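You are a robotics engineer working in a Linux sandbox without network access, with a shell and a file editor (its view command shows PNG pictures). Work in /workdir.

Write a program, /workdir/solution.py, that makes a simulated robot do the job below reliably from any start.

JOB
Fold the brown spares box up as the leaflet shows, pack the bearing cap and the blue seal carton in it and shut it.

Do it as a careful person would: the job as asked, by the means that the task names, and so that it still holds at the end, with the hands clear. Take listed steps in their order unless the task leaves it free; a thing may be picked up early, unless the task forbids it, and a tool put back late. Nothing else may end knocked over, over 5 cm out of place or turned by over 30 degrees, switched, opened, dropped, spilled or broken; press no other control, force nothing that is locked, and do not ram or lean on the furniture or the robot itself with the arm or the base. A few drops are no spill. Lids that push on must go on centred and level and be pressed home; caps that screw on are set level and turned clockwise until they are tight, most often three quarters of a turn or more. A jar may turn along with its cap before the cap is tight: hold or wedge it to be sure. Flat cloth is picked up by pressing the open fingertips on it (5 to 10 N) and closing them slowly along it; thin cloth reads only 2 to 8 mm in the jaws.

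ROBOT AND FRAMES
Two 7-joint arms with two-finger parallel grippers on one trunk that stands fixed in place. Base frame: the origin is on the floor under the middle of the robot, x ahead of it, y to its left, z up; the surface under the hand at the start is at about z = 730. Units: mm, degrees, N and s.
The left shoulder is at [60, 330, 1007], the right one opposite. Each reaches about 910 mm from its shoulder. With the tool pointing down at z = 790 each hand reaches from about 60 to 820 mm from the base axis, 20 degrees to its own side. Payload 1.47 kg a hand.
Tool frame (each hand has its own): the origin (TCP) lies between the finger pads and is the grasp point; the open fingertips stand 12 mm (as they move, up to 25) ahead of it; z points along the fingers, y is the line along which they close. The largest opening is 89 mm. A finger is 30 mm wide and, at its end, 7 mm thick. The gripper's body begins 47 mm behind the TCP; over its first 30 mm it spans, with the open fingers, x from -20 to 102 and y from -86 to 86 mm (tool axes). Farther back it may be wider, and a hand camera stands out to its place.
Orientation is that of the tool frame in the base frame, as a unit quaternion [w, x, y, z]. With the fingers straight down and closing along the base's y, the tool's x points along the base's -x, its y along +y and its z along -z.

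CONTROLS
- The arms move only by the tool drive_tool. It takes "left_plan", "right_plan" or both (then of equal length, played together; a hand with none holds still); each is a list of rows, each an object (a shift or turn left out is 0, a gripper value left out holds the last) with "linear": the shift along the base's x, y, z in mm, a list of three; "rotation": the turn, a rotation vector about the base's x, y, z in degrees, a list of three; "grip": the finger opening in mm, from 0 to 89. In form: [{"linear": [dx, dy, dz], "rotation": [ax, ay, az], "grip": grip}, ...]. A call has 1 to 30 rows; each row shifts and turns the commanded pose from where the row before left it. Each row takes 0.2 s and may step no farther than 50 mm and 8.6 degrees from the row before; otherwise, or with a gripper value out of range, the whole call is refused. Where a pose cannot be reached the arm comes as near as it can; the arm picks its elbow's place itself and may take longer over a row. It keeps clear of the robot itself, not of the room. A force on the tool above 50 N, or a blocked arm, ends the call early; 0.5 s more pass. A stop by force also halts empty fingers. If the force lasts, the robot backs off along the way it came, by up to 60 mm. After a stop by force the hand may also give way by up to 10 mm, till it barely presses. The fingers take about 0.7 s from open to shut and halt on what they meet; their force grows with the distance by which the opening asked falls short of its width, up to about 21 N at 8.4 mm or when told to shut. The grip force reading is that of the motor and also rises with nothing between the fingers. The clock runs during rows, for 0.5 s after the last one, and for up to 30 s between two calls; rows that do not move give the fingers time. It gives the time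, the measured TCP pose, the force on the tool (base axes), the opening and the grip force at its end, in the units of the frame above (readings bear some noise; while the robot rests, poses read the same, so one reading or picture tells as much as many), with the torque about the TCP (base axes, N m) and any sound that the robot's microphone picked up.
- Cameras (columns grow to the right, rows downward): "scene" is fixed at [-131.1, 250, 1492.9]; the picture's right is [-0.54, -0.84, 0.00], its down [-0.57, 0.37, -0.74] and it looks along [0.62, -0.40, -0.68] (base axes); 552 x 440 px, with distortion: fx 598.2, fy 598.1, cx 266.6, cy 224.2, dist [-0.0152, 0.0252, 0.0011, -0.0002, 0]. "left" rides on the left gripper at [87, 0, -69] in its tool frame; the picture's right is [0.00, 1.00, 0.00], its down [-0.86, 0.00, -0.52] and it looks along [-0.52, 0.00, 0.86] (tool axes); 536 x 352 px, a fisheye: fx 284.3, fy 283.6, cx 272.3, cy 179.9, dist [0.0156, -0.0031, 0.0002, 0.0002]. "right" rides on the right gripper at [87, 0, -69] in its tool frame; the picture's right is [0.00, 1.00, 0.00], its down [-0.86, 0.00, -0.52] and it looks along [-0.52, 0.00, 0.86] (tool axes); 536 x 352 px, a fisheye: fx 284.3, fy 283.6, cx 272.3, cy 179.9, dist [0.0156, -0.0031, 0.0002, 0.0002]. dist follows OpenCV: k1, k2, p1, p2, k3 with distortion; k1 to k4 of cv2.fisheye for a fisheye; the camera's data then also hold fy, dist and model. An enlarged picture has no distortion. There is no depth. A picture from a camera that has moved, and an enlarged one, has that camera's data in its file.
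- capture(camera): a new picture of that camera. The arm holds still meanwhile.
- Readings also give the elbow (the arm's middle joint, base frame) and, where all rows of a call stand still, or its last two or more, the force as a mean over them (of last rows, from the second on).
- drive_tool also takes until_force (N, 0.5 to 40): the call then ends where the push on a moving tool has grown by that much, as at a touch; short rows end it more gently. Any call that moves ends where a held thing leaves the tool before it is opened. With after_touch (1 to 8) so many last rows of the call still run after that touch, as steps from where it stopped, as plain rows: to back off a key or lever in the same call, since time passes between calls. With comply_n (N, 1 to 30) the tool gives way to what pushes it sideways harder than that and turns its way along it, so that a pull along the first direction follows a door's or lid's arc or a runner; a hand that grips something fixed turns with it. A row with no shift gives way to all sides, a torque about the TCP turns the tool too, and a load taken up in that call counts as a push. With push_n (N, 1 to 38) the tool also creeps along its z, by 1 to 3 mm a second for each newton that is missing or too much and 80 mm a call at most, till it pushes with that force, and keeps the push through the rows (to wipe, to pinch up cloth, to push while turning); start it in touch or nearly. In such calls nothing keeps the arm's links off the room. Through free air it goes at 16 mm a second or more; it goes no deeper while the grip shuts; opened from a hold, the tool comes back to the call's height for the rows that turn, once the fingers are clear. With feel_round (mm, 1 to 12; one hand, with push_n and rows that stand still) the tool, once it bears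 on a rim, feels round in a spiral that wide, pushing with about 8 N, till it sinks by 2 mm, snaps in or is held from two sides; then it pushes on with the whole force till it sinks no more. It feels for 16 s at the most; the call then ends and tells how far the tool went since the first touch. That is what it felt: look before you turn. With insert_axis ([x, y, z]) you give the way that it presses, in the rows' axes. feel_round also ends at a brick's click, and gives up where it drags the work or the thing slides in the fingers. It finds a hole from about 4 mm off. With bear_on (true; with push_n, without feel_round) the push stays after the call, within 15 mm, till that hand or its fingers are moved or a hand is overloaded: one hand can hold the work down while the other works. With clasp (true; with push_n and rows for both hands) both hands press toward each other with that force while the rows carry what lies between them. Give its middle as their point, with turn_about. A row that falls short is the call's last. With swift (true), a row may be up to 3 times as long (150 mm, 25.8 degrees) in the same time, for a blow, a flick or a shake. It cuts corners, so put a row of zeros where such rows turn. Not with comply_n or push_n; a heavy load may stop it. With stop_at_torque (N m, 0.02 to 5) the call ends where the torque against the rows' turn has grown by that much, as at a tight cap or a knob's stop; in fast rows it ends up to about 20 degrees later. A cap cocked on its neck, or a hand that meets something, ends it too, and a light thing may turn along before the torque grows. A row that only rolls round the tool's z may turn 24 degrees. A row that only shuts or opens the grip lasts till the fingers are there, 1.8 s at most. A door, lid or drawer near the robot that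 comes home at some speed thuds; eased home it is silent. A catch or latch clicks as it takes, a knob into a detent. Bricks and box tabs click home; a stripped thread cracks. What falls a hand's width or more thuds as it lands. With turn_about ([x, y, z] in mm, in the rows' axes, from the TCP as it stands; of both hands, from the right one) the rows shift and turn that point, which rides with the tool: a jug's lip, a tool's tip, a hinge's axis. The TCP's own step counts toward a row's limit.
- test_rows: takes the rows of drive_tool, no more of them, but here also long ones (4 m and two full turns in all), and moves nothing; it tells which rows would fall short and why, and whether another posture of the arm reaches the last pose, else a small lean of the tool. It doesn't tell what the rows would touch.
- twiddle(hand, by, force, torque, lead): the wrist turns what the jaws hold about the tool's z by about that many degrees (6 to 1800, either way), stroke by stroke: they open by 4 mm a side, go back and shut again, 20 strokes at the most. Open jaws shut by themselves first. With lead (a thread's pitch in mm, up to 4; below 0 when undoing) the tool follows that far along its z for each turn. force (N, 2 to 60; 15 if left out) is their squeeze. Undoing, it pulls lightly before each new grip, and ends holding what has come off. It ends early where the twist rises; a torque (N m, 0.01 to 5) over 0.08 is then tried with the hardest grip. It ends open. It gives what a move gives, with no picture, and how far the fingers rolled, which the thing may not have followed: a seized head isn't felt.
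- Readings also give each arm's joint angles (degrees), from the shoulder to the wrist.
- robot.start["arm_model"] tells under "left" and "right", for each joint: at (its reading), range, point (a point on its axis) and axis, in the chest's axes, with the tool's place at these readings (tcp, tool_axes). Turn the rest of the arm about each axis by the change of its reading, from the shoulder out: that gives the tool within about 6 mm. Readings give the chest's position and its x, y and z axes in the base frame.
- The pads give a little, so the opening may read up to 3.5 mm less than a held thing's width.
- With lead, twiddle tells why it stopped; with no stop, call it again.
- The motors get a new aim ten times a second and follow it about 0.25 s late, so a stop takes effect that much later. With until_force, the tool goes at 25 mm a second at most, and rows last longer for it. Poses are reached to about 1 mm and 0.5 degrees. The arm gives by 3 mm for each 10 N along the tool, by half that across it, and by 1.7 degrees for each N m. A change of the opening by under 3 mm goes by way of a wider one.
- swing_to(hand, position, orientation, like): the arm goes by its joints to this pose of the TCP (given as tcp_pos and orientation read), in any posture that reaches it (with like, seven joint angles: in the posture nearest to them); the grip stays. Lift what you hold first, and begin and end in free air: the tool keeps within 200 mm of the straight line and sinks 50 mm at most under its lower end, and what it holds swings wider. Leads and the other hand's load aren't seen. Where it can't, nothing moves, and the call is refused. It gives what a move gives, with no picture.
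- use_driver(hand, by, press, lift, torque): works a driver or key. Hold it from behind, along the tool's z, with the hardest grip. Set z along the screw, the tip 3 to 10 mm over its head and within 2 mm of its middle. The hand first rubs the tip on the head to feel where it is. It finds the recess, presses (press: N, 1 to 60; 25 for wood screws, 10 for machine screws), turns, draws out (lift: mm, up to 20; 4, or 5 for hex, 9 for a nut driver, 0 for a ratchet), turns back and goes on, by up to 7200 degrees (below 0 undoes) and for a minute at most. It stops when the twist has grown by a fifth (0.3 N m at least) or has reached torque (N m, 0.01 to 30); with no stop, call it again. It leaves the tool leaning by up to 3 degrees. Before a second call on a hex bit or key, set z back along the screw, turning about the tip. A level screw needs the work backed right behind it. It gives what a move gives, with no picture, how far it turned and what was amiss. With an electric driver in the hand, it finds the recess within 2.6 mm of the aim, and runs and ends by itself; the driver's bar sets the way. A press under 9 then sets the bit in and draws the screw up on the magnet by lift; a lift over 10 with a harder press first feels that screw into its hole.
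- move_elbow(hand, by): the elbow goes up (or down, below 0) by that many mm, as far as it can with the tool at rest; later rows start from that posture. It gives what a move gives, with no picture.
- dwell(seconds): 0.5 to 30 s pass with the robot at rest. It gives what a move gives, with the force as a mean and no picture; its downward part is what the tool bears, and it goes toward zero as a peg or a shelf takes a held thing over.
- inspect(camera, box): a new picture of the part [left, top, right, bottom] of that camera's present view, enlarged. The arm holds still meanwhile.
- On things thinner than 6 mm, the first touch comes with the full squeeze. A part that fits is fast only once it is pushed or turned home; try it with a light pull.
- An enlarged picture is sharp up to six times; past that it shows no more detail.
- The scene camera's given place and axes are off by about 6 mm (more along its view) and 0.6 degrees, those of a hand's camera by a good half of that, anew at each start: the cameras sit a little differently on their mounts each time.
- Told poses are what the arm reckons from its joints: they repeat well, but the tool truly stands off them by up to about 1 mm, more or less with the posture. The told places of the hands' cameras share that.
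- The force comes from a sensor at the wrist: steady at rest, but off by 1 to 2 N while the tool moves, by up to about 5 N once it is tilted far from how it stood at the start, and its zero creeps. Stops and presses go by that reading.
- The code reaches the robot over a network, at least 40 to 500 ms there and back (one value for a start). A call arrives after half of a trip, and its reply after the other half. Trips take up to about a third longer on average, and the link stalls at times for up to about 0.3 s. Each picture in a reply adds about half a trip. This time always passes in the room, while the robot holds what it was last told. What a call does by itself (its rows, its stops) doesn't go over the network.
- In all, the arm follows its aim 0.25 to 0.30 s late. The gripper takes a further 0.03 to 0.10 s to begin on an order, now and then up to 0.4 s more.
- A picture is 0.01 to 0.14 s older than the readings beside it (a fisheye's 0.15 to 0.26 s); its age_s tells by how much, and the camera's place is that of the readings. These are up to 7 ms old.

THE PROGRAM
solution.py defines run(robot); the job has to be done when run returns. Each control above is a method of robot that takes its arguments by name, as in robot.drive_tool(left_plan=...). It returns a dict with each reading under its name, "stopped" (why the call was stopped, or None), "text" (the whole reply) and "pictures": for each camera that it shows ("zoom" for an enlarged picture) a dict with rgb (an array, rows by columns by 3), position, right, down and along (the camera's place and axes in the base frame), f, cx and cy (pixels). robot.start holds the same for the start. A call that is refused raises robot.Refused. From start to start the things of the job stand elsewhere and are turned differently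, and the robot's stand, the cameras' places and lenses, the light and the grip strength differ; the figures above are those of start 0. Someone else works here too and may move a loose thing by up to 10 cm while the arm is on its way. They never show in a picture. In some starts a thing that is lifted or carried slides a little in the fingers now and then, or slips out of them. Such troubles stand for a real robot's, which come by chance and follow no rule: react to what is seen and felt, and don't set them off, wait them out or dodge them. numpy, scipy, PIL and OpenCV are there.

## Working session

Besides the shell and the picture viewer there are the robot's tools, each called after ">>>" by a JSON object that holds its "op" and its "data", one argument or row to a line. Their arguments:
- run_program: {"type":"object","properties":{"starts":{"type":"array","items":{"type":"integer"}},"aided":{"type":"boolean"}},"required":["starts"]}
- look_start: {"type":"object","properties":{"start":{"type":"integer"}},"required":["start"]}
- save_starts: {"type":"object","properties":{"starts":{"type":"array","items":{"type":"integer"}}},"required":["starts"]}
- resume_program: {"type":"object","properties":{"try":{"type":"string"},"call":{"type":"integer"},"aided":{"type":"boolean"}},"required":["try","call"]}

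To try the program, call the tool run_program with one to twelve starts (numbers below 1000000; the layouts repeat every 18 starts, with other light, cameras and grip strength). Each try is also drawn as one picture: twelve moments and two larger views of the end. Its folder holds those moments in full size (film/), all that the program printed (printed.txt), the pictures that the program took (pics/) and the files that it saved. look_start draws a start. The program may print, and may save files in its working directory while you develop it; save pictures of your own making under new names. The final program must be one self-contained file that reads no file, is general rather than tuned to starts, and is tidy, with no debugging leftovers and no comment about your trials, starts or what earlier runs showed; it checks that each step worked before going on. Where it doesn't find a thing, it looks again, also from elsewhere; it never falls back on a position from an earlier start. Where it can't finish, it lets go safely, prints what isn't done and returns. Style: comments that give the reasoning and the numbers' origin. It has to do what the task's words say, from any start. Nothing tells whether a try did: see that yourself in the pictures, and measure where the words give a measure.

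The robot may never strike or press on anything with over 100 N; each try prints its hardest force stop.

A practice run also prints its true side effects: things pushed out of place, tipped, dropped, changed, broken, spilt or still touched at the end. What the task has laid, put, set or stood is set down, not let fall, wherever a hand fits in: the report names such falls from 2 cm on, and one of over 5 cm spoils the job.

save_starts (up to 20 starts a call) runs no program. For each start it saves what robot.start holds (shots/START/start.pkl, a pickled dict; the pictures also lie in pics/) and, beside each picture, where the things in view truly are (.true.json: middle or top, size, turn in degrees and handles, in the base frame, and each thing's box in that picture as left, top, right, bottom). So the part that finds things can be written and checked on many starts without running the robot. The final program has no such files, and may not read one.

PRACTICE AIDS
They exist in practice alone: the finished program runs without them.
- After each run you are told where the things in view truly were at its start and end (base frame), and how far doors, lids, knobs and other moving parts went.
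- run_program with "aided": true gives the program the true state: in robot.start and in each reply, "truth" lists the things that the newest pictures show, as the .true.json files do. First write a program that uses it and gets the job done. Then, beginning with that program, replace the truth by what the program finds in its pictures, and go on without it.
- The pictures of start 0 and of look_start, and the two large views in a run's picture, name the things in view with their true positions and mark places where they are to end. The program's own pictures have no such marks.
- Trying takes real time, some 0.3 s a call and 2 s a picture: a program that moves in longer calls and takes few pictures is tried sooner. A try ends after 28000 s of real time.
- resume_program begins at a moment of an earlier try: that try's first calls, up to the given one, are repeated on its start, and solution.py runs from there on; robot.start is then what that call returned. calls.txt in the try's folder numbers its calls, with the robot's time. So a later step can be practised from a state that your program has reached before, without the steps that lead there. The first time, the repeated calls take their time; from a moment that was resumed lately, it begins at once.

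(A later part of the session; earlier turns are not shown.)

```bash
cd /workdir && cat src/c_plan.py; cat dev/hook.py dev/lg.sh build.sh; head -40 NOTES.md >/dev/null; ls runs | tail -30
```

```text
# ---------------------------------------------------------------------------------------------
# Where the box should stand for a step
# ---------------------------------------------------------------------------------------------
SCOOP_OPENING = 75.0            # at this opening a pad's lower corner is the finger's lowest point
SCOOP_LEAN = 20.0               # the pad leans back by this much so that the edge rides on it
EAR_CAMERA = 65.0               # the camera's azimuth at the ears: off the holder and off the wrist's stop
HOLD_LEAN = 24.0                # a holding hand leans out of the working hand's way


class Panel:
    """A flat panel to be scooped up.  Its own frame lies on its crease, -x toward its free edge."""

    def __init__(self, hand, crease, outward, length, along, camera, room):
        self.hand, self.crease, self.yaw, self.length = hand, crease, outward - 180, length
        self.along = along      # where along the edge it is taken
        self.camera = camera    # the hand's camera is on the +y (1) or -y (-1) side of that frame
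        self.room = room        # what the hand needs beyond the edge

    def frame(self, box):
        return box.child(*self.crease, self.yaw)

    def rotation(self, roll, lean, yaw=0):
        """Jaws across the edge: rolled along it, leaning back from it and turned about the vertical."""
        return about_z(yaw * self.camera) @ turn([0, -lean, 0]) @ tool(90 * self.camera, roll, -90 * self.camera)

    def corner(self, x, opening=SCOOP_OPENING):
        """A lower corner of the outer finger's pad, in the tool frame."""
        return np.array([x, -self.camera * opening / 2, tip_z(opening) - 0.5])


# The working hand's camera always points away from the holding hand.
PANELS = {'front': Panel('left', (0, INNER_Y), 90, FRONT_EDGE - INNER_Y, 0, 1, 30),
          'flap': Panel('right', (0, FLAP_Y), -90, FLAP_Y - FLAP_EDGE, 0, -1, 30)}
for _s in (1, -1):
    PANELS['side', _s] = Panel('right', (_s * SIDE_X, 0), 90 - 90 * _s, SIDE_EDGE - SIDE_X, 45 * _s, _s, 45)
    PANELS['wing', _s] = Panel('right', (_s * WING_X, -232), 90 - 90 * _s, WING_EDGE - WING_X, 12 * _s, _s, 45)

# Hand, place and lean's azimuth of the fingertips that hold the card down.
HOLDS = {'base front': ('left', (0, 55), 110), 'base back': ('right', (0, -35), -90),
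         'lid': ('left', (0, -150), 95), 'base middle': ('left', (0, 30), 95)}
TIPS = np.array([0, 0, 25.])
HEEL = np.array([PAD_HALF, 0, 24.5])            # the corner of the shut tips that a leaning hand presses with

# Where each item is set down: side by side, clear of where the wings and the flap go in.
PLACES = {'bearing cap': (-35, -10), 'seal carton': (30, -10)}


def holding_tool(name):
    hand, _, toward = HOLDS[name]
    return tool(90 if hand == 'left' else -90, HOLD_LEAN, toward)


def outline(folded):
    """Points round the card that still lies flat, and round the tray."""
    rings = [[(-105, 90), (105, 90), (105, -138), (99, -303), (-99, -303), (-105, -138), (-105, 90)]]
    if 'front' not in folded:
        rings.append([(-104, 90), (-100, 198), (100, 198), (104, 90)])
    if 'flap' not in folded:
        rings.append([(-93, -303), (-81, -345), (81, -345), (93, -303)])
    for s in (1, -1):
        wide = 112 if ('side', s) in folded else SIDE_EDGE
        rings.append([(s * wide, EAR_Y), (s * wide, -EAR_Y)])
        for end in (1, -1):
            if ('ears', end) not in folded:         # on a standing side an ear splays out
                rings.append([(s * wide, end * EAR_Y), (s * max(wide, 128), end * 138), (s * 104, end * EAR_END)])
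        if ('wing', s) not in folded:
            rings.append([(s * 99, -144), (s * 141, -185), (s * 141, -277), (s * 99, -294)])
    return np.concatenate([np.linspace(a, b, 1 + int(np.hypot(a[0] - b[0], a[1] - b[1]) / 20), endpoint=False)
                           for ring in rings for a, b in zip(ring, ring[1:])])


class Needs:
    """What a step asks of the box's place, all in the box frame."""

    def __init__(self):
        self.poses = []         # (hand, TCP, rotation) that must be in reach
        self.supported = [(x, y) for x in (-95, 95) for y in (-80, 80)]     # points over the bench
        self.free = []          # (x, y, radius) that must be clear

    def reach(self, hand, p, rotation, spot=TIPS, frame=WORLD):
        tcp, rotation, _ = frame.pose(p, rotation, spot)
        self.poses.append((hand, tcp - WORLD.origin, rotation))

    def hold(self, name):
        hand, place, _ = HOLDS[name]
        for z in (CARD, 110):
            self.reach(hand, [*place, z], holding_tool(name), HEEL)

    def scoop(self, name):
        panel = PANELS[name]
        frame, edge, y = panel.frame(WORLD), -panel.length, panel.along
        for x, z, roll, lean, yaw in ((edge - 8, 0, 5, 3, 4), (edge - 8, 110, 5, 3, 4),
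                                      (edge + 12, 15, -13, SCOOP_LEAN, -4), (-22, 38, 0, SCOOP_LEAN, 0),
                                      (42, 15, 0, 0, 0)):
            self.reach(panel.hand, [x, y, z], panel.rotation(roll, lean, yaw), panel.corner(0), frame)
        self.supported += [frame.point([edge - 8, y + d, 0])[:2] for d in (-PAD_HALF, PAD_HALF)]
        self.free += [(*frame.point([edge, y + d, 0])[:2], panel.room) for d in (-PAD_HALF, PAD_HALF)]


def split(step):
    """A step's kind and sign: far (1) or near (-1) for sides and wings, front (1) or back for ears."""
    return step if isinstance(step, tuple) else (step, 0)


def hold_for(step):
    if step in (('ears', 1), 'front'):
        return 'base back'
    return {'flap': 'lid', 'wing': 'lid', 'back': 'base middle'}.get(split(step)[0], 'base front')


def needs_of(step):
    needs = Needs()
    kind, s = split(step)
    if kind != 'handle':
        needs.hold(hold_for(step))
    if kind == 'handle':                            # a standing side, pinched to slide the box
        for z in (20, 110):
            needs.reach('right', (103 * s, -20, z), tool(-90))
    elif kind == 'side':
        needs.scoop(step)
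    elif kind == 'ears':
        for x in (1, -1):
            for p in ((148 * x, 90 * s, 14), (148 * x, 90 * s, 100), (90 * x, 135 * s, 14), (70 * x, 50 * s, 14)):
                needs.reach('left' if s > 0 else 'right', p, tool(EAR_CAMERA * s))
            needs.free += [(148 * x, 90 * s, 28), (120 * x, 135 * s, 24)]
    elif kind == 'front':
        needs.scoop(step)
        needs.reach('left', (0, 45, 50), tool(0, -5, 90))
    elif kind in ('flap', 'wing'):
        needs.scoop(step)
        needs.supported += [(x, y) for x in (-80, 80) for y in (-145, -285)]
    else:                                           # raising the lid, packing and shutting
        needs.reach('right', (0, -300, 14), tool(0))
        needs.reach('right', (0, -345, 8), tool(0, 35, -90))
        needs.reach('right', (0, 25, 52), tool(0, 10, -90))
        needs.reach('right', (0, -90, 190), tool(0, 10, -90))
        needs.supported.append((0, -345))
        needs.free.append((0, -350, 30))
        for place in PLACES.values():
            needs.reach('left', (*place, 90), tool(90, 8, 90))
    return needs


def wrist_distance(hand, tcp, fingers):
    """From the shoulder to the wrist's centre, which lies beside the tool's axis, toward the shoulder."""
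    d = tcp - WRIST_BACK * fingers - SHOULDER[hand]
    along = (d * fingers).sum(-1)
    across = np.sqrt(np.maximum((d * d).sum(-1) - along ** 2, 0))
    return np.hypot(across - WRIST_OFFSET, along)


def wrist_roll(hand, tcp, rotation):
    """The camera's azimuth counted from straight away from the shoulder: the last joint's angle."""
    d = tcp - WRIST_BACK * rotation[..., 2] - SHOULDER[hand]
    return wrap(np.degrees(np.arctan2(rotation[..., 1, 0], rotation[..., 0, 0]) - np.arctan2(d[..., 1], d[..., 0])))


def reach_margin(hand, tcp, rotation):
    """mm to spare: the elbow works between 135 and 649 mm, the last joint up to 175 degrees."""
    distance = wrist_distance(hand, tcp, rotation[..., 2])
    return np.minimum(np.minimum(632 - distance, distance - 160), 2 * (163 - np.abs(wrist_roll(hand, tcp, rotation))))


class Planner:
    """Rates poses of the box (rows of x, y, yaw) by the mm they leave to spare."""

    ENOUGH, AMPLE = 0.0, 12.0

    def __init__(self, bench, items):
        self.bench, self.items = bench, items

    @staticmethod
    def _placed(poses, p):
        c, s = cosd(poses[:, 2]), sind(poses[:, 2])
        return np.stack([poses[:, 0] + c * p[0] - s * p[1], poses[:, 1] + s * p[0] + c * p[1],
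                         np.full(len(poses), BENCH_Z + (p[2] if len(p) > 2 else 0))], -1)

    def _room(self, points, beside_items=0):
        room = self.bench.room(points)
        for name, item in self.items.items():
            over = np.maximum(np.abs(item.local(points)[:, :2]) - np.array(ITEMS[name][:2]) / 2, 0)
            room = np.minimum(room, np.hypot(*over.T) + beside_items)
        return room

    def _gaps(self, poses, folded):
        return np.array([self._room(self._placed(poses, p)) for p in outline(folded)])

    def margin(self, poses, needs):
        turns = Rotation.from_euler('z', poses[:, 2:], degrees=True).as_matrix()
        margins = [reach_margin(hand, self._placed(poses, p), turns @ r) for hand, p, r in needs.poses]
        margins += [self.bench.support(self._placed(poses, p)) - 3 for p in needs.supported]
        # The items are lower than the finger's linkage, so only the finger itself needs room there.
        margins += [self._room(self._placed(poses, (x, y)), max(0, r - 24)) - r for x, y, r in needs.free]
        return np.min(margins, 0)

    def suits(self, box, step):
        return self.margin(np.array([list(box)]), needs_of(step))[0]

    def better_place(self, box, folded, steps, side):
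        """A pose that suits the first of the steps and as many after it as can be, and to which the
        box can slide straight without touching anything, held by this side."""
        here = np.array(list(box))
        poses = np.stack(np.meshgrid(here[0] + np.arange(-160, 161, 8), here[1] + np.arange(-160, 321, 10),
                                     np.arange(-30, 31, 3), indexing='ij'), -1).reshape(-1, 3)
        spare = np.minimum(self.margin(poses, needs_of(('handle', side))), self.margin(poses, needs_of(steps[0])))
        poses, spare = poses[spare > -25], spare[spare > -25]
        # No point of the outline may come nearer to anything than 8 mm, or than it already is.
        least = np.minimum(self._gaps(here[None], folded) - 2, 8)
        for t in np.linspace(1, 1 / 16, 16):        # steps shorter than an item is wide
            clear = (self._gaps(here + t * (poses - here), folded) >= least).all(0)
            poses, spare = poses[clear], spare[clear]
        if not len(poses):
            return None
        for step in steps[1:]:
            also = np.minimum(spare, self.margin(poses, needs_of(step)))
            good = also >= self.ENOUGH + 6          # the card creeps a few mm with each fold
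            if not good.any():
                break
            poses, spare = poses[good], also[good]
        way = np.hypot(*(poses - here)[:, :2].T) + 2 * np.abs(poses[:, 2] - here[2])
        return Frame(*poses[np.argmax(np.minimum(spare, 2 * self.AMPLE) - 0.03 * way)])




# ======================= DEV HOOK (never in the final program) =======================
import os, pickle, builtins, traceback, time as _time
np.set_printoptions(precision=1, suppress=True, linewidth=250)
CFG = dict(CONFIG)
_log = open('log.txt', 'a')
def log(*a): builtins.print(' '.join(' '.join(str(x) for x in a).split()), file=_log, flush=True)
def print(*a): builtins.print(*a); log('PRINT', *a)
TRUTH = {}; NCALL = [CFG.get('call', 0)]; JOB = []
SHORT={'left side':'Ls','right side':'Rs','left front ear':'LF','right front ear':'RF','left back ear':'LB','right back ear':'RB','front wall':'fw','wall top':'wt','inner wall':'iw','back wall':'bw','lid':'lid','left lid wing':'Lw','right lid wing':'Rw','lid flap':'fl'}
def take(r):
    for t in r.get('truth') or []: TRUTH[t['name'].replace('brown spares box ', '')] = dict(t, n=NCALL[0])
def trueframe():
    if 'brown spares box' not in TRUTH: return None
    n = TRUTH['brown spares box']['n']; t = {k: v for k, v in TRUTH.items() if v['n'] == n}
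    ref = {'right side': (-101.5, 0), 'left side': (101.5, 0), 'front wall': (0, 86.6), 'back wall': (0, -86.6)}
    if abs(t.get('back wall', {'now': 9})['now']) < 2:
        ref['lid'] = (0, -137.5)
        if abs(t.get('lid', {'now': 9})['now']) < 2: ref.update({'lid flap': (0, -300.6), 'left lid wing': (97, -219.2), 'right lid wing': (-97, -219.2)})
    A = np.array([(0, 0)] + [ref[k] for k in ref if k in t], float); Q = np.array([t['brown spares box']['centre'][:2]] + [t[k]['pivot'][:2] for k in ref if k in t], float)
    a = A - A.mean(0); q = Q - Q.mean(0)
    ang = np.degrees(np.arctan2((a[:, 0] * q[:, 1] - a[:, 1] * q[:, 0]).sum(), (a * q).sum())) if len(A) > 3 else wrap(t['brown spares box']['yaw'] + 180)
    return Frame(*(Q.mean(0) - about_z(ang)[:2, :2] @ A.mean(0)), ang)
def err(f, t=None):
    t = t or trueframe()
    return None if t is None or f is None else np.r_[t.local(f.origin)[:2], wrap(f.yaw - t.yaw)]
LAST = {}
def angles(all=False):
    out = [(v, round(TRUTH[k]['now'])) for k, v in SHORT.items() if k in TRUTH]
    s = ' '.join(f"{v}={n}" for v, n in out if (abs(n) > 1.5 if all else abs(n - LAST.get(v, 0)) >= 1))
    LAST.update(out); return s
_call = Hand.call
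def call(self, control, **a):
    r = _call(self, control, **a); NCALL[0] += 1; take(r); job = JOB[0]; box = job.box or WORLD
    odd = {k: r[k] for k in r if 'reach' in k or 'short' in k or 'sound' in k or 'hear' in k or 'micro' in k}
    if control != 'capture' and (control != 'dwell' or a['seconds'] > .6):
        f = [x.name for x in traceback.extract_stack()[:-1] if x.name not in ('move', 'shift', 'call', 'wrapped')]
        o = job.left if self is job.right else job.right
        why = r['stopped'] and ('T' if 'as was asked' in r['stopped'] else 'STOP ' + r['stopped'][:90])
        log(f"{NCALL[0]} {r['clock']:.0f}s", '.'.join(f[-2:]), self.name[0], self.at(box, [0, 0, tip_z(self.opening())]), 'F', self.force() @ box.axes, f'g{self.opening()}',
            'o', np.round(o.force() @ box.axes).astype(int), '|', angles(), '|', err(job.box), why or '', odd or '',
            np.round(r[self.name + '_joint angles']).astype(int) if any('reach' in k or 'short' in k for k in odd) else '')
    return r
Hand.call = call
_look = Hand.look; LOOKS = []
def look(self):
    v = _look(self); job = JOB[0]; t = trueframe()
    LOOKS.append(dict(call=NCALL[0], hand=self.name, picture=v.picture, mount=self.mount, true=t and list(t), guess=job.box and list(job.box), folded=list(job.folded), held=job.held,
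                      truth={k: dict(x) for k, x in TRUTH.items()}, by=[x.name for x in traceback.extract_stack()[-4:-1]]))
    pickle.dump(LOOKS[-1], open(f'look_{NCALL[0]:04d}.pkl', 'wb'))
    return v
Hand.look = look
if CFG.get('truebox'):
    _fit = fit_box
    def fit_box(view, guess, lines, reach=14):
        if JOB[0].planner is None: return _fit(view, guess, lines, reach)
        if lines:
            f, n = _fit(view, guess, lines, reach); log('  fit', err(f), n)
        return trueframe(), np.array([20, 20])
_locate = Job.locate
def locate(self, hand, *a):
    v = _locate(self, hand, *a); log('  located', np.array(list(self.box)), 'err', err(self.box)); return v
Job.locate = locate
_fi = find_item
def find_item(views, name, box, near=None):
    f = _fi(views, name, box, near); t = TRUTH.get('blue seal carton' if name == 'seal carton' else name)
    t = t and Frame(*t['centre'][:2], t['yaw']); e = t and err(f, t)
    if e is not None: P = 180 if name == 'bearing cap' else 90; e[2] = (e[2] + P / 2) % P - P / 2
    log('  item', name, f and np.array(list(f)), 'err', e)
    return t if CFG.get('trueitems') and t else f
find_item.__name__ = 'find_item'
class Stop(Exception): pass
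def save(job, tag):
    b = job.planner.bench
    pickle.dump(dict(box=list(job.box), items={k: list(v) for k, v in job.items.items()}, folded=job.folded, packed=job.packed, held=job.held, edge=b.edge, distance=b.distance, truth=TRUTH,
                     hands={k: (h.mount, h.aim, h.bearing) for k, h in job.hands.items()}, readings={k: v for k, v in job.left.readings.items() if k != 'pictures'}), open(f'state_{NCALL[0]}.pkl', 'wb'))
    log('=====', tag, 'call', NCALL[0], np.array(list(job.box)), angles(True))
for _n in ('make_ready', 'pack_all', 'shut_lid'):
    def wrapped(self, *a, _f=getattr(Job, _n), _n=_n):
        save(self, (_n, a and a[0][0], a and round(self.planner.suits(self.box, a[0][0]))))
        if CFG.get('stop') in (_n, a and a[0][0]): raise Stop()
        return _f(self, *a)
    setattr(Job, _n, wrapped)
_pack = Job.pack_all
def pack_all(self):
    if not CFG.get('nopack'): return _pack(self)
    self.let_go(); self.stand_by(self.right)
Job.pack_all = pack_all
_survey = Job.survey
def survey(self):
    if 'call' not in CFG:
        _survey(self); log('mounts', self.left.mount, self.right.mount, 'err', err(self.box), 'edge', self.planner.bench.edge * [1, 1000]); return
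    s = pickle.load(open(f"/workdir/runs/{CFG['try']}/state_{CFG['call']}.pkl", 'rb'))
    self.box = Frame(*s['box']); self.items = {k: Frame(*v) for k, v in s['items'].items()}; self.folded, self.packed, self.held = s['folded'], s['packed'], s['held']
    b = Bench.__new__(Bench); b.edge, b.distance = s['edge'], s['distance']; self.planner = Planner(b, self.items); TRUTH.update(s['truth'])
    for k, h in self.hands.items(): h.mount, h.aim, h.bearing = s['hands'][k]
Job.survey = survey
_init = Job.__init__
def init(self, robot):
    if 'resume' in CFG and robot.start['clock'] > 0:
        st = lambda t: pickle.load(open(f"/workdir/runs/{t[0]}/state_{t[1]}.pkl", 'rb'))
        t = min(CFG['resume'], key=lambda t: abs(st(t)['readings']['clock'] - robot.start['clock']))
        CFG['try'], CFG['call'] = t[:2]; NCALL[0] = t[1]
        if len(t) > 2: CFG.update(t[2])
    BENDS.update(CFG.get('bends', {}))
    if 'call' in CFG and 'left_tcp_pos' not in robot.start:
        robot.start.update(pickle.load(open(f"/workdir/runs/{CFG['try']}/state_{CFG['call']}.pkl", 'rb'))['readings'])
    _init(self, robot); JOB.append(self); take(robot.start)
Job.__init__ = init
_run = run
def run(robot):
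    try: _run(robot)
    except Stop: pass
    except Exception: log(traceback.format_exc()); raise
    log('END', angles(True))
#!/bin/bash
# lg.sh run from to : compact log between two patterns
sed -n "/$2/,/$3/p" /workdir/runs/$1*/log.txt | grep -v "right_sides\|stand_by\|^fit\|^located" | sed 's/fold\.//; s/do_all\.//; s/roll_front_wall/rfw/; s/STOP stopped in/STOP/; s/ \+/ /g; s/\[ /[/g' | cut -c1-${4:-150}
#!/bin/bash
# usage: build.sh            -> final program;  build.sh "dict(truebox=1)" -> with the dev hook
cd /workdir
cat src/a_base.py src/b_vision.py src/c_plan.py src/d_arm.py src/e_job.py > solution.py
if [ -n "$1" ]; then sed "s|dict(CONFIG)|$1|" dev/hook.py >> solution.py; fi
python3 -m py_compile solution.py && wc -l solution.py
039_start2
039_start3
039_start4
039_start5
040_start10
040_start11
040_start12
040_start13
040_start14
040_start15
040_start16
040_start17
040_start6
040_start7
040_start8
040_start9
041_start13
041_start16
041_start3
041_start9
042_start16
043_start3
044_start13
045_start16
046_start13
047_start13
048_start13
048_start16
048_start2
048_start6
```

```bash
cd /workdir && dev/lg.sh 048_start13 "=====.*shut_lid" "END" 170; echo; dev/lg.sh 048_start16 "=====.*shut_lid" "END" 170 | tail -12; echo ------; grep -n "=====\|PRINT\|STOP" runs/048_start6/log.txt | cut -c1-220; echo; grep -n "=====\|PRINT\|STOP" runs/048_start2/log.txt | cut -c1-220
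```

```text
===== ('shut_lid', (), ()) call 231 [501.2 -129.5 8.8] Ls=90 Rs=89 LF=90 RF=90 LB=90 RB=84 fw=90 wt=81 iw=98 bw=34 lid=12 Lw=84 Rw=83 fl=79
232 438s locate.hover l [0.1 109.9 149.5] F [-0.6 0.4 0.2] g0.0 o [0 0 0] | | [4. -4.8 -0.4]
235 442s shut_lid l [0.1 88.5 61.3] F [-0.3 1.3 0.7] g0.0 o [0 0 0] | | [0.1 0. 0.1]
236 444s bear_down.touch l [1.1 88.8 52.4] F [0. 1.5 1.1] g0.0 o [0 0 0] | | [-0.1 0.2 0.1] T
237 446s shut_lid.bear_down l [1.1 86.8 52.2] F [-3.7 4.5 13.4] g0.0 o [0 0 0] | RF=91 | [-0.5 0.5 0.1]
238 448s shut_lid.bear_down l [1. 88.2 52. ] F [-1.4 3. 13.4] g0.0 o [0 0 0] | RF=90 lid=11 | [-0.5 0.5 0.1]
239 450s shut_lid.bear_down l [0.9 89.1 51.8] F [-0.5 1.4 12.4] g0.0 o [0 0 0] | | [-0.5 0.5 0.1]
240 452s shut_lid.hover r [-1.5 -309.7 230.4] F [0.4 0.4 -0.5] g0.0 o [0 1 13] | | [-0.5 0.5 0.1]
241 456s shut_lid r [-1.8 -99.5 190.7] F [0.1 -0.3 -0.2] g0.0 o [0 1 12] | bw=74 lid=21 | [-0.5 0.5 0.1]
242 457s shut_lid r [-1.4 -19.7 147.6] F [0.3 -0.6 1.3] g0.0 o [-1 2 13] | bw=90 lid=37 | [-0.5 0.5 0.1]
243 458s shut_lid r [-0.8 -14.2 140.9] F [-1.8 -2.9 7.3] g0.0 o [-1 2 13] | lid=40 Lw=83 | [-0.5 0.5 0.1]
244 460s shut_lid r [0.1 -14.7 140.3] F [-0.6 -1.7 2.8] g0.0 o [0 2 12] | Ls=89 bw=91 Lw=80 | [-0.5 0.5 0.1] T
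PRINT Not finished: jam. Folded: [('side', 1), ('side', -1), ('ears', -1), ('ears', 1), 'front', 'flap', ('wing', 1), ('wing', -1), 'back']; packed: []; the lid is not sh
245 461s get_clear.rise l [-2.7 91.8 65.1] F [-0.4 1.1 0.9] g0.0 o [0 0 0] | bw=90 lid=38 | [0.3 -7.1 -0.1]
246 462s get_clear.rise l [-2.6 92.4 130.5] F [-0.4 1.4 1. ] g0.0 o [0 0 0] | RB=90 lid=34 | [0.2 -16.9 0.2]
END Ls=89 Rs=89 LF=90 RF=90 LB=90 RB=90 fw=90 wt=81 iw=98 bw=90 lid=34 Lw=80 Rw=83 fl=79

252 524s shut_lid l [0.1 88.5 60.5] F [0.5 0.2 -0.1] g0.0 o [0 0 0] | | [-0.2 -0.1 -0.1]
253 526s bear_down.touch l [-0.3 88. 52.7] F [0.1 0.7 0.5] g0.0 o [0 0 0] | | [-0.6 0.1 -0.1] T
254 528s shut_lid.bear_down l [0.6 86.6 52.2] F [-4.7 1.7 12.5] g0.0 o [0 1 0] | | [-0.8 0.5 -0.1]
255 530s shut_lid.bear_down l [0.5 86.9 52.2] F [-0.4 0.1 13.5] g0.0 o [0 1 0] | | [-1. 0.5 -0.1]
256 533s shut_lid.hover r [-0.1 -310.5 228.5] F [-0.8 1.6 0. ] g0.0 o [1 0 11] | | [-1. 0.5 -0.1]
257 537s shut_lid r [-0.5 -100. 189.1] F [-0.3 0.6 0.1] g0.0 o [1 0 11] | bw=74 lid=20 | [-0.8 0.5 -0.1]
258 538s shut_lid r [-0.2 -20.6 146.7] F [0.2 0.5 2. ] g0.0 o [1 0 11] | bw=90 lid=37 | [-0.8 0.5 -0.1]
259 540s shut_lid r [0.2 -15.5 140.7] F [-0.8 -1.2 3.3] g0.0 o [0 1 13] | lid=40 Lw=83 | [-0.8 0.5 -0.1] T
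PRINT Not finished: jam. Folded: [('side', -1), ('side', 1), ('ears', -1), ('ears', 1), 'front', 'flap', ('wing', 1), ('wing', -1), 'back']; packed: []; the lid is not sh
260 542s get_clear.rise l [-3.5 89.4 66. ] F [-0.1 0.1 -0.1] g0.0 o [-1 0 3] | Lw=82 | [-0.8 -0.3 -0.1]
261 543s get_clear.rise l [-4.3 89.1 129.7] F [0.3 0.2 -0.3] g0.0 o [0 0 2] | LB=91 RB=90 | [-0.7 -0.2 -0.7]
END Ls=90 Rs=90 LF=90 RF=90 LB=91 RB=90 fw=90 wt=81 iw=98 bw=90 lid=40 Lw=82 Rw=86 fl=78
------
16:===== ('make_ready', ('side', 1), 47) call 28 [ 416.4 -200.1 -25.8]
40:===== ('make_ready', ('side', -1), -45) call 51 [ 419. -202.8 -25.9] Ls=88 LF=-27 LB=-27
73:84 159s fold_panel.scoop r [-116.2 -50.8 33.4] F [-0. 0.1 -0.4] g74.8 o [-1 0 2] | | [-3.7 -0.8 -2.1] STOP stopped in row 1 (right hand): the arm was blocked (hand on the other arm); the commanded
74:PRINT Trying again: the right arm was stopped in row 1 (right hand): the arm was blocked (hand on the other arm); the commanded pose is now the measured one
78:===== ('make_ready', ('side', -1), 21) call 87 [ 486.2 -166.1 -23.8] Ls=88 LF=-27 LB=-27
89:98 182s fold_panel.scoop r [-107.4 -46.9 31.6] F [ 0. -0.1 -0.1] g75.2 o [-2 1 5] | | [ 0.1 -1.9 -0.1] STOP stopped in row 5 (left hand): the force on the tool passed its limit at 52 N (the readings {'right hand out o
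90:PRINT Trying again: the right arm was stopped in row 5 (left hand): the force on the tool passed its limit at 52 N (the readings are from after the stop) (hand on the other arm); the commanded pose is now the measured
94:===== ('make_ready', ('side', -1), 27) call 101 [ 492.2 -169.1 -22. ] Ls=88 LF=-27 LB=-27
105:112 205s fold_panel.scoop r [-105.7 -44.3 29.1] F [0. 0. 0.1] g75.2 o [-3 -2 8] | | [ 0.4 -0.9 0. ] STOP stopped in row 5 (left hand): the force on the tool passed its limit at 54 N (the readings {'right hand out of 
106:PRINT Not finished: the right arm was stopped in row 5 (left hand): the force on the tool passed its limit at 54 N (the readings are from after the stop) (hand on the other arm); the commanded pose is now the measure

16:===== ('make_ready', ('side', -1), 9) call 28 [ 634.5 -262. 5.5]
38:===== ('make_ready', ('side', 1), -75) call 49 [ 639. -265.4 5.4] Rs=84 RF=-18 RB=-18
79:===== ('make_ready', ('ears', -1), 51) call 89 [ 544.7 -268.3 2.9] Ls=91 Rs=84 LF=-34 RF=-18 LB=-34 RB=-18
91:===== ('make_ready', ('ears', 1), -103) call 100 [ 542.9 -268.6 2.1] Ls=82 Rs=81 LF=-34 RF=-18 LB=89 RB=85
123:===== ('make_ready', 'front', -16) call 131 [ 515.2 -257.1 30.1] Ls=83 Rs=78 LF=89 RF=84 LB=89 RB=85
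180:===== ('make_ready', 'flap', 9) call 187 [ 493. -157.2 5.9] Ls=90 Rs=89 LF=90 RF=90 LB=89 RB=85 fw=90 wt=81 iw=98
190:197 360s hold.bear_down l [ 4.5 -167.4 8.3] F [-0.5 1. 1.7] g0.0 o [0 0 0] | | [ 2.4 3.6 -0.1] STOP stopped in row 6 (left hand): the arm was blocked; the commanded pose is now the measured
207:===== ('make_ready', ('wing', 1), 2) call 214 [ 494.1 -165.3 6.1] Ls=90 Rs=89 LF=90 RF=90 LB=89 RB=85 fw=90 wt=81 iw=98 fl=78
222:===== ('make_ready', ('wing', -1), -12) call 229 [ 495.2 -164.1 5.6] Ls=90 Rs=89 LF=90 RF=90 LB=89 RB=85 fw=90 wt=81 iw=98 Lw=83 fl=78
258:PRINT Trying again: the panel slid off the finger
263:===== ('make_ready', ('wing', -1), 0) call 269 [ 499.8 -158.3 11.9] Ls=90 Rs=89 LF=90 RF=90 LB=89 RB=85 fw=90 wt=81 iw=98 Lw=83 Rw=3 fl=78
269:275 498s hold.bear_down l [ -2.2 -164.5 8.1] F [-0.2 0.6 1.8] g0.0 o [0 0 0] | | [ 8.1 -3.5 -3.5] STOP stopped in row 6 (left hand): the arm was blocked; the commanded pose is now the measured
271:277 502s hold.bear_down l [ 0.2 -168.9 8.8] F [-0.1 0. 1.7] g0.0 o [0 0 0] | | [ 6.3 1. -3.5] STOP stopped in row 6 (left hand): the arm was blocked; the commanded pose is now the measured
308:PRINT Trying again: the panel did not come up
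312:===== ('make_ready', ('wing', -1), -1) call 316 [ 494.1 -161.2 15.4] Ls=90 Rs=89 LF=90 RF=90 LB=89 RB=85 fw=90 wt=81 iw=98 Lw=83 Rw=4 fl=78
318:322 581s hold.bear_down l [ 1.5 -169.1 8.5] F [0. 0.4 0.8] g0.0 o [0 0 0] | | [-6.3 3.2 -2.2] STOP stopped in row 6 (left hand): the arm was blocked; the commanded pose is now the measured
320:324 585s hold.bear_down l [ 3.1 -173.4 9. ] F [ 0.2 -0.6 0.9] g0.0 o [0 0 0] | | [-7.6 7.4 -2.3] STOP stopped in row 6 (left hand): the arm was blocked; the commanded pose is now the measured
357:PRINT Not finished: the panel did not come up. Folded: [('side', -1), ('side', 1), ('ears', -1), ('ears', 1), 'front', 'flap', ('wing', 1)]; packed: []; the lid is not shut.
```

```bash
cd /workdir && sed -n 40,106p runs/048_start6/log.txt | cut -c1-330; echo; sed -n 207,262p runs/048_start2/log.txt | cut -c1-200
```

```text
===== ('make_ready', ('side', -1), -45) call 51 [ 419. -202.8 -25.9] Ls=88 LF=-27 LB=-27
52 102s let_go.rise l [-10.5 45.1 8.3] F [ 1.5 -0.6 3.1] g0.0 o [0 0 0] | | [ 8. -2.5 0.3]
53 104s let_go.rise l [-11.5 46.1 108.8] F [0.1 0. 0.3] g0.0 o [1 0 1] | | [ 8. -2.7 0.1]
54 105s stand_by.rise l [-11.1 46.2 129.7] F [ 0.2 0.1 -0.2] g0.0 o [1 0 1] | | [ 8. -2.9 0.1]
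55 107s stand_by.hover l [ 32. 294.3 228.9] F [ 0.1 -0. 0.2] g0.0 o [1 0 1] | | [ 8. -2.9 0.1]
56 109s locate.hover r [ 0.8 -149.7 147.8] F [ 0. -0.3 0.1] g0.0 o [0 0 0] | | [ 8. -2.9 0.1]
fit [-0.8 0.3 -0.2] [16. 21.]
located [ 413.1 -196.7 -26. ] err [0. 0. 0.]
59 114s make_ready.slide_box r [104.1 -19.5 20.5] F [ 0.2 0.1 -0.1] g44.0 o [0 0 0] | | [ 0. 0. -0.]
60 115s slide_box.grip r [104.2 -19.3 19.2] F [ 0.2 -0. 0.1] g2.8 o [0 0 0] | Ls=90 | [-2.6 0.3 -0.2]
61 118s make_ready.slide_box r [152.3 45.2 19.2] F [ 0.4 -0.1 0.3] g2.8 o [0 0 0] | | [-52.4 -58. -2.4]
62 119s slide_box.grip r [103.6 -19.7 20.5] F [0. 0. 0.] g44.0 o [0 0 0] | Ls=88 | [-1.6 1. -0.4]
63 121s slide_box.rise r [104.2 -19.7 111. ] F [ 0.2 -0.2 -0.2] g44.0 o [0 0 0] | | [-1.6 1. -0.4]
64 122s stand_by.rise r [104. -20.1 131.1] F [-0.2 -0.1 0. ] g44.0 o [0 0 0] | | [-1.6 1. -0.4]
65 124s stand_by.hover r [ 1.2 -340.4 229.3] F [0.3 0.1 0.2] g0.0 o [0 0 0] | | [-1.7 0.9 -0.3]
66 126s hold.hover l [ -0.3 40.8 114.7] F [-0.1 -0.3 0.3] g0.0 o [0 0 0] | | [-1.6 1. -0.3]
67 128s make_ready.hold l [-0.3 40.5 13.6] F [ 0.1 -0.2 0.3] g0.0 o [0 0 0] | | [-1.6 1. -0.3]
68 130s bear_down.touch l [-0.5 40.6 8.2] F [0. 0. 1.3] g0.0 o [0 0 0] | | [-2.1 1.1 -0.4] T
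69 132s hold.bear_down l [ 2.6 40.1 7.6] F [-11.3 3.4 27.9] g0.0 o [0 0 0] | | [-4.3 1.6 -0.2]
70 134s hold.bear_down l [ 2.5 40. 7.7] F [ 0.5 -2.5 28.5] g0.0 o [0 0 0] | | [-4.3 1.6 -0.2]
71 136s hold.bear_down l [ 2.5 40. 7.7] F [ 0.5 -0.7 27.7] g0.0 o [0 0 0] | | [-4.3 1.6 -0.2]
72 138s locate.hover r [ 0.9 -148.5 149.9] F [0.2 0.6 0. ] g0.0 o [ 1 -1 27] | | [-4.3 1.7 -0.2]
fit [-0.3 0.2 -0.2] [14. 23.]
located [ 486.2 -166.1 -23.8] err [0. 0. 0.]
75 141s scoop.hover r [-107. -47.2 112.7] F [ 0.1 -0.1 0. ] g74.8 o [ 1 -1 27] | | [0. 0. 0.]
76 143s fold_panel.scoop r [-106.8 -47.1 11.6] F [0.2 0.3 0.1] g74.8 o [ 0 -1 28] | | [0. 0. 0.]
77 145s scoop.touch r [-106.7 -47.4 6.4] F [-0. -0.4 0.6] g75.2 o [ 1 -1 27] | | [0. 0. 0.] T
78 146s fold_panel.scoop r [-122.9 -48. 6.9] F [ 0.2 0.4 -0.1] g74.8 o [ 0 -1 28] | | [0. 0. 0.]
79 148s scoop.touch r [-122.8 -48.4 3.4] F [ 0. 0.2 -0.2] g74.8 o [ 0 -1 28] | | [0. 0. 0.] T
80 150s fold_panel.scoop r [-114.4 -46.7 3. ] F [-7.5 1.7 2.2] g76.8 o [ 1 -1 27] | | [0. 0. 0.]
81 151s fold_panel.scoop r [-114.4 -46.8 3. ] F [-7.3 1.8 2.3] g76.8 o [ 1 -1 27] | | [-0.1 -0.1 -0. ]
82 156s fold_panel.scoop r [-101.5 -43.2 39.3] F [-0.5 0.4 -0.4] g74.8 o [ 4 -2 27] | | [-4.1 -0.1 -2. ]
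83 158s fold_panel.scoop r [-123.3 -48. 33. ] F [-0.2 0.2 0. ] g74.8 o [ 3 -2 27] | | [-4.1 -0.1 -2. ]
84 159s fold_panel.scoop r [-116.2 -50.8 33.4] F [-0. 0.1 -0.4] g74.8 o [-1 0 2] | | [-3.7 -0.8 -2.1] STOP stopped in row 1 (right hand): the arm was blocked (hand on the other arm); the commanded
PRINT Trying again: the right arm was stopped in row 1 (right hand): the arm was blocked (hand on the other arm); the commanded pose is now the measured one
85 161s get_clear.rise r [-117.3 -50.6 137.3] F [ 0.2 0.1 -0.1] g74.8 o [0 0 3] | | [-4.1 -0.4 -2. ]
86 162s get_clear.rise l [-0.5 42.7 29.5] F [-0. -0.2 0.2] g0.0 o [0 0 0] | | [-4.1 -0.4 -2. ]
87 164s get_clear.rise l [ 0.2 42.1 130. ] F [-0.1 -0.1 0.1] g0.0 o [0 0 0] | | [-4.1 -0.4 -2. ]
===== ('make_ready', ('side', -1), 21) call 87 [ 486.2 -166.1 -23.8] Ls=88 LF=-27 LB=-27
88 166s stand_by.hover r [ -0.6 -339.5 229.6] F [0.4 0.1 0.2] g0.0 o [0 0 0] | | [-4.1 -0.5 -2. ]
89 167s hold.hover l [ 0.6 40.5 115.9] F [ 0.2 -0.1 0.6] g0.0 o [0 0 0] | | [-4.1 -0.5 -2. ]
90 169s make_ready.hold l [ 0.5 40.3 15.2] F [-0.1 -0.1 0.4] g0.0 o [0 0 0] | | [-4.1 -0.5 -2. ]
91 171s bear_down.touch l [ 0.4 40.5 8.4] F [ 0.2 -0. 1.2] g0.0 o [0 0 0] | | [-4.3 -0.4 -2. ] T
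92 173s hold.bear_down l [ 3.4 39.7 7.6] F [-11.3 3.3 29. ] g0.0 o [0 0 0] | | [-6.7 0.5 -1.8]
93 175s hold.bear_down l [ 3.3 39.7 7.7] F [ 0. -0.8 28.3] g0.0 o [0 0 0] | | [-6.7 0.5 -1.8]
94 177s locate.hover r [ -0.7 -149.2 150. ] F [0. 0.7 0.3] g0.0 o [ 0 -1 28] | | [-6.7 0.5 -1.8]
fit [-0.9 0.9 0. ] [15. 21.]
located [ 492.2 -169.1 -22. ] err [0. 0. 0.]
97 180s scoop.hover r [-108.5 -47.4 113.2] F [-0. 0.1 0.2] g75.2 o [ 0 -1 28] | | [0. 0. 0.]
98 182s fold_panel.scoop r [-107.4 -46.9 31.6] F [ 0. -0.1 -0.1] g75.2 o [-2 1 5] | | [ 0.1 -1.9 -0.1] STOP stopped in row 5 (left hand): the force on the tool passed its limit at 52 N (the readings {'right hand out of reach, approached as far as the arm can': 'row 5 (row 5: the arm would meet the other arm; short by 7.0 mm and 
PRINT Trying again: the right arm was stopped in row 5 (left hand): the force on the tool passed its limit at 52 N (the readings are from after the stop) (hand on the other arm); the commanded pose is now the measured one
99 184s get_clear.rise r [-108. -46.6 137.6] F [0.5 0.1 0. ] g75.2 o [0 0 3] | | [-0.2 -1.5 -0.1]
100 185s get_clear.rise l [-3. 42.3 29.3] F [ 0.2 -0.1 0.3] g0.0 o [0 0 0] | | [-0.2 -1.5 -0.1]
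101 186s get_clear.rise l [ -2.2 42.2 129.8] F [ 0.2 -0.2 0.6] g0.0 o [0 0 0] | | [-0.2 -1.5 -0.1]
===== ('make_ready', ('side', -1), 27) call 101 [ 492.2 -169.1 -22. ] Ls=88 LF=-27 LB=-27
102 189s stand_by.hover r [ 0.5 -340.2 229.5] F [-0.2 0.3 0.2] g0.0 o [0 0 0] | | [-0.2 -1.6 -0.1]
103 190s hold.hover l [ 0.5 41. 115. ] F [ 0.2 -0.3 0.6] g0.0 o [0 0 0] | | [-0.2 -1.6 -0.1]
104 192s make_ready.hold l [ 0.3 40.7 15.3] F [ 0.2 -0.2 0.6] g0.0 o [0 0 0] | | [-0.2 -1.6 -0.1]
105 194s bear_down.touch l [ 0.6 41. 8.6] F [-0.1 -0.2 1.3] g0.0 o [0 0 0] | | [-0.4 -1.7 -0. ] T
106 196s hold.bear_down l [ 4.1 40.1 7.4] F [-9. 3.4 27.9] g0.0 o [0 0 0] | | [-3.1 -0.3 0.1]
107 198s hold.bear_down l [ 4. 40.1 7.6] F [ 0.7 -1. 27.8] g0.0 o [0 0 0] | | [-3.1 -0.3 0.1]
108 200s locate.hover r [ 0.1 -149.4 149.9] F [0.1 0.2 0.5] g0.0 o [ 0 -1 29] | | [-3.1 -0.3 0. ]
fit [-0.6 0.7 -0.2] [15. 20.]
located [ 495.2 -170. -22. ] err [0. 0. 0.]
111 203s scoop.hover r [-108.1 -48.2 112.2] F [-0.2 -0.1 -0.1] g75.2 o [ 1 -1 27] | | [0. 0. 0.]
112 205s fold_panel.scoop r [-105.7 -44.3 29.1] F [0. 0. 0.1] g75.2 o [-3 -2 8] | | [ 0.4 -0.9 0. ] STOP stopped in row 5 (left hand): the force on the tool passed its limit at 54 N (the readings {'right hand out of reach, approached as far as the arm can': 'row 5 (row 5: the arm would meet the other arm; short by 6.0 mm and 0.0
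PRINT Not finished: the right arm was stopped in row 5 (left hand): the force on the tool passed its limit at 54 N (the readings are from after the stop) (hand on the other arm); the commanded pose is now the measured one. Folded: [('side', 1)]; packed: []; the lid is not shut.

===== ('make_ready', ('wing', 1), 2) call 214 [ 494.1 -165.3 6.1] Ls=90 Rs=89 LF=90 RF=90 LB=89 RB=85 fw=90 wt=81 iw=98 fl=78
215 394s locate.hover r [ -0.3 -289. 149.7] F [ 0. 0.3 -0.3] g0.0 o [-1 -1 28] | | [-1.2 -1.1 0.5]
fit [-0.7 0.4 -0. ] [12. 3.]
located [ 495.2 -164.1 5.6] err [0. 0. 0.]
218 398s scoop.hover r [ 94.8 -247. 112.8] F [ 0.1 0.1 -0.4] g75.2 o [-1 1 29] | | [0. 0. 0.]
219 400s fold_panel.scoop r [ 96.4 -246.8 11.5] F [ 0.1 0.1 -0.5] g75.2 o [-1 1 29] | | [0. 0. 0.]
220 402s scoop.touch r [ 96.1 -246.1 6.2] F [-0.5 -0.1 0.6] g75.2 o [-1 1 28] | | [0. 0. 0.] T
221 403s fold_panel.scoop r [ 111.4 -247.3 7.2] F [ 0.1 0.2 -0.2] g75.2 o [ 0 1 28] | | [0. 0. 0.]
222 404s scoop.touch r [ 111.4 -246.6 3.6] F [ 0.2 0.1 -0.1] g75.2 o [-1 1 28] | | [0. 0. 0.] T
223 406s fold_panel.scoop r [ 102.4 -247.5 4.5] F [ 8.3 -0.3 -0.9] g76.3 o [-1 1 28] | Lw=2 | [0. 0. 0.]
224 407s fold_panel.scoop r [ 102.4 -247.5 4.6] F [ 8.3 -0.3 -1. ] g76.3 o [-1 1 28] | | [0. 0. 0.]
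225 412s fold_panel.scoop r [ 93.5 -243.9 33.8] F [ 6. -2. -2.6] g76.3 o [-2 1 29] | Lw=35 | [-0.6 0.4 0.7]
226 416s fold.fold_panel r [ 49.5 -245.3 17.3] F [1.3 0.5 3.2] g24.8 o [-2 1 29] | Lw=155 | [-0.9 0.4 0.8]
228 419s fold.fold_panel r [ 93.5 -245.2 37.1] F [ 0. 0.2 -0.5] g41.3 o [-2 0 28] | Lw=83 | [-0.9 0.4 0.8]
229 420s fold_panel.rise r [ 93.2 -245.7 110.2] F [ 0.2 -0.1 -0.8] g41.3 o [-2 0 28] | | [-0.9 0.4 0.8]
===== ('make_ready', ('wing', -1), -12) call 229 [ 495.2 -164.1 5.6] Ls=90 Rs=89 LF=90 RF=90 LB=89 RB=85 fw=90 wt=81 iw=98 Lw=83 fl=78
230 422s let_go.rise l [ 3.4 -159.2 8.2] F [ 1.7 -4. 9.1] g0.0 o [0 0 0] | | [ 1.1 -4.3 0.8]
231 423s let_go.rise l [ 0.4 -155.2 99.7] F [ 0.1 -0.5 -0.2] g0.0 o [0 0 0] | | [ 2. -6. 0.8]
232 425s stand_by.rise l [ 0. -154.7 128.7] F [ 0.2 -0.6 -0.3] g0.0 o [ 0 0 -1] | | [ 2. -6. 0.8]
233 428s stand_by.hover l [-27.7 242.3 219.2] F [ 0.1 -0.2 -0.3] g0.0 o [0 0 0] | | [ 2. -6. 0.8]
234 430s locate.hover r [ -0.2 -151.2 148.6] F [ 0.1 -0.1 -0.5] g0.0 o [0 0 0] | | [ 2. -6. 0.8]
fit [-1.3 0.1 0. ] [6. 9.]
located [ 492.8 -158.3 4.8] err [0. 0. 0.]
237 434s make_ready.slide_box r [103.6 -20. 19.9] F [ 0.2 -0. -0.7] g44.1 o [0 0 0] | | [-0. -0. -0.]
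238 435s slide_box.grip r [103.8 -20.2 18.8] F [ 0.1 -0.1 -0.7] g2.8 o [0 0 0] | | [-2.3 -0. 0.1]
239 437s make_ready.slide_box r [107.8 -4. 18.6] F [-0.3 -0.3 -0.5] g2.8 o [0 0 0] | | [-5.2 -3.2 -7. ]
240 439s slide_box.grip r [103.1 -21.1 19.9] F [ 0.1 -0. -0.4] g44.1 o [0 0 0] | | [-1.7 0.4 0.1]
241 440s slide_box.rise r [103.3 -21.1 111. ] F [-0.2 -0.1 -0.7] g44.1 o [0 0 0] | | [-1.7 0.4 0.1]
242 441s stand_by.rise r [102.7 -21.2 131. ] F [ 0.1 0.3 -0.4] g44.1 o [0 0 0] | | [-1.7 0.4 0.1]
243 443s stand_by.hover r [ 0.5 -340.5 228.6] F [ 0.1 -0. -0.5] g0.0 o [0 0 0] | | [-1.7 0.4 0.1]
244 446s hold.hover l [ -7.9 -150.8 104.8] F [ 0.1 -0.5 -0.1] g0.0 o [ 0 0 -1] | | [-1.7 0.4 0.1]
245 448s make_ready.hold l [ -1.2 -160.7 7.6] F [-0.3 -0.3 2.7] g0.0 o [ 0 0 -1] | | [-1.8 0.7 0.2]
246 449s bear_down.touch l [ -1.1 -160.6 7.8] F [-0. -0.6 0.7] g0.0 o [ 0 0 -1] | | [-1.8 0.8 0.2] T
247 451s hold.bear_down l [ 0.3 -164.6 7.3] F [-4.2 9. 26.2] g0.0 o [0 0 0] | | [-3.6 5. 0.1]
248 453s hold.bear_down l [ 0.3 -164.6 7.7] F [ 0.6 -2.2 27.5] g0.0 o [ 0 0 -1] | | [-3.6 5. 0.1]
249 455s hold.bear_down l [ 0.3 -164.6 7.6] F [-0.2 -0.5 27.2] g0.0 o [0 0 0] | | [-3.6 5. 0.1]
250 456s hold.bear_down l [ 0.3 -164.6 7.6] F [-0.2 -0.3 27.4] g0.0 o [ 0 0 -1] | | [-3.6 5. 0.1]
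251 458s locate.hover r [ -0.4 -291.4 148.9] F [ 0.7 -0.7 -0.4] g0.0 o [-1 -1 27] | | [-3.6 5. 0.1]
fit [ 0.1 -0.4 -0.2] [6. 2.]
located [ 499.8 -158.3 11.9] err [0. 0. 0.]
254 460s scoop.hover r [ -96.7 -247.4 111.5] F [ 0.4 -0.3 -0.2] g75.2 o [-1 0 28] | | [0. 0. 0.]
255 462s fold_panel.scoop r [ -97.2 -247.8 11.2] F [ 0.1 0.1 -0.3] g75.2 o [ 0 0 28] | | [0. 0. 0.]
256 463s scoop.touch r [ -96.8 -247.9 6.9] F [0.2 0.1 0. ] g75.2 o [ 0 0 27] | | [0. 0. 0.] T
257 464s fold_panel.scoop r [-111.5 -246.3 6.8] F [-0.1 0.1 -0.9] g75.2 o [ 0 0 28] | | [0. 0. 0.]
258 466s scoop.touch r [-111.6 -246.5 3.4] F [ 0.4 0.2 -0.6] g75.2 o [ 0 -1 27] | | [0. 0. 0.] T
259 468s fold_panel.scoop r [-102.3 -246.9 2.8] F [-7.2 -0.1 3.2] g76.6 o [ 0 -1 27] | | [0. 0. 0.]
260 468s fold_panel.scoop r [-102.3 -246.9 2.7] F [-7. -0.1 3.3] g76.6 o [ 0 -1 27] | | [0. 0. 0.]
261 473s fold_panel.scoop r [ -96.5 -243.4 31.6] F [-9.3 -1.2 -3.2] g76.6 o [ 2 -1 28] | lid=6 Rw=13 | [ 1.1 0. -1.4]
262 477s fold.fold_panel r [ -48. -245.3 15.1] F [ 0.4 -0.2 -0.6] g24.8 o [ 5 0 28] | lid=0 Rw=3 | [ 3.1 -1.5 -3.7]
264 481s fold.fold_panel r [ -93.4 -244.6 37.7] F [ 0.3 -0.2 -0.6] g47.6 o [ 5 0 28] | | [ 3.1 -1.5 -3.7]
265 482s fold_panel.rise r [ -93.5 -244.9 111.4] F [-0.2 -0.1 -0.4] g42.3 o [ 5 0 27] | | [ 3.1 -1.5 -3.7]
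PRINT Trying again: the panel slid off the finger
266 483s get_clear.grip r [ -94.5 -245.3 114.6] F [-0. -0.2 -0.4] g62.3 o [ 5 0 27] | | [ 3.1 -1.5 -3.7]
267 484s get_clear.rise r [ -94.4 -244.9 133.4] F [ 0. 0. -0.4] g62.3 o [ 5 0 28] | | [ 3.1 -1.5 -3.7]
268 485s get_clear.rise l [ -3.5 -153.6 7.8] F [ 3.4 -2.9 8.6] g0.0 o [0 0 0] | | [ 8.4 -6.4 -3.5]
269 488s get_clear.rise l [ -8.5 -150.5 116.9] F [ 0.1 -0.3 -0.5] g0.0 o [0 0 0] | | [10. -8. -3.4]
```

```bash
cd /workdir && ls runs/048_start6 runs/048_start6/film runs/048_start2/film; ls runs/048_start13/*.png
```

```text
runs/048_start2/film:
00_0s.png
01_35s.png
02_58s.png
03_101s.png
04_130s.png
05_165s.png
06_208s.png
07_261s.png
08_328s.png
09_453s.png
10_559s.png
11_656s.png

runs/048_start6:
calls.txt
film
film.png
log.txt
look_0005.pkl
look_0008.pkl
look_0011.pkl
look_0014.pkl
look_0018.pkl
look_0021.pkl
look_0025.pkl
look_0028.pkl
look_0037.pkl
look_0058.pkl
look_0074.pkl
look_0096.pkl
look_0110.pkl
pics
printed.txt
solution.py
state_101.pkl
state_28.pkl
state_51.pkl
state_87.pkl

runs/048_start6/film:
00_0s.png
01_29s.png
02_43s.png
03_62s.png
04_73s.png
05_91s.png
06_104s.png
07_124s.png
08_139s.png
09_166s.png
10_187s.png
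11_210s.png
runs/048_start13/film.png
```

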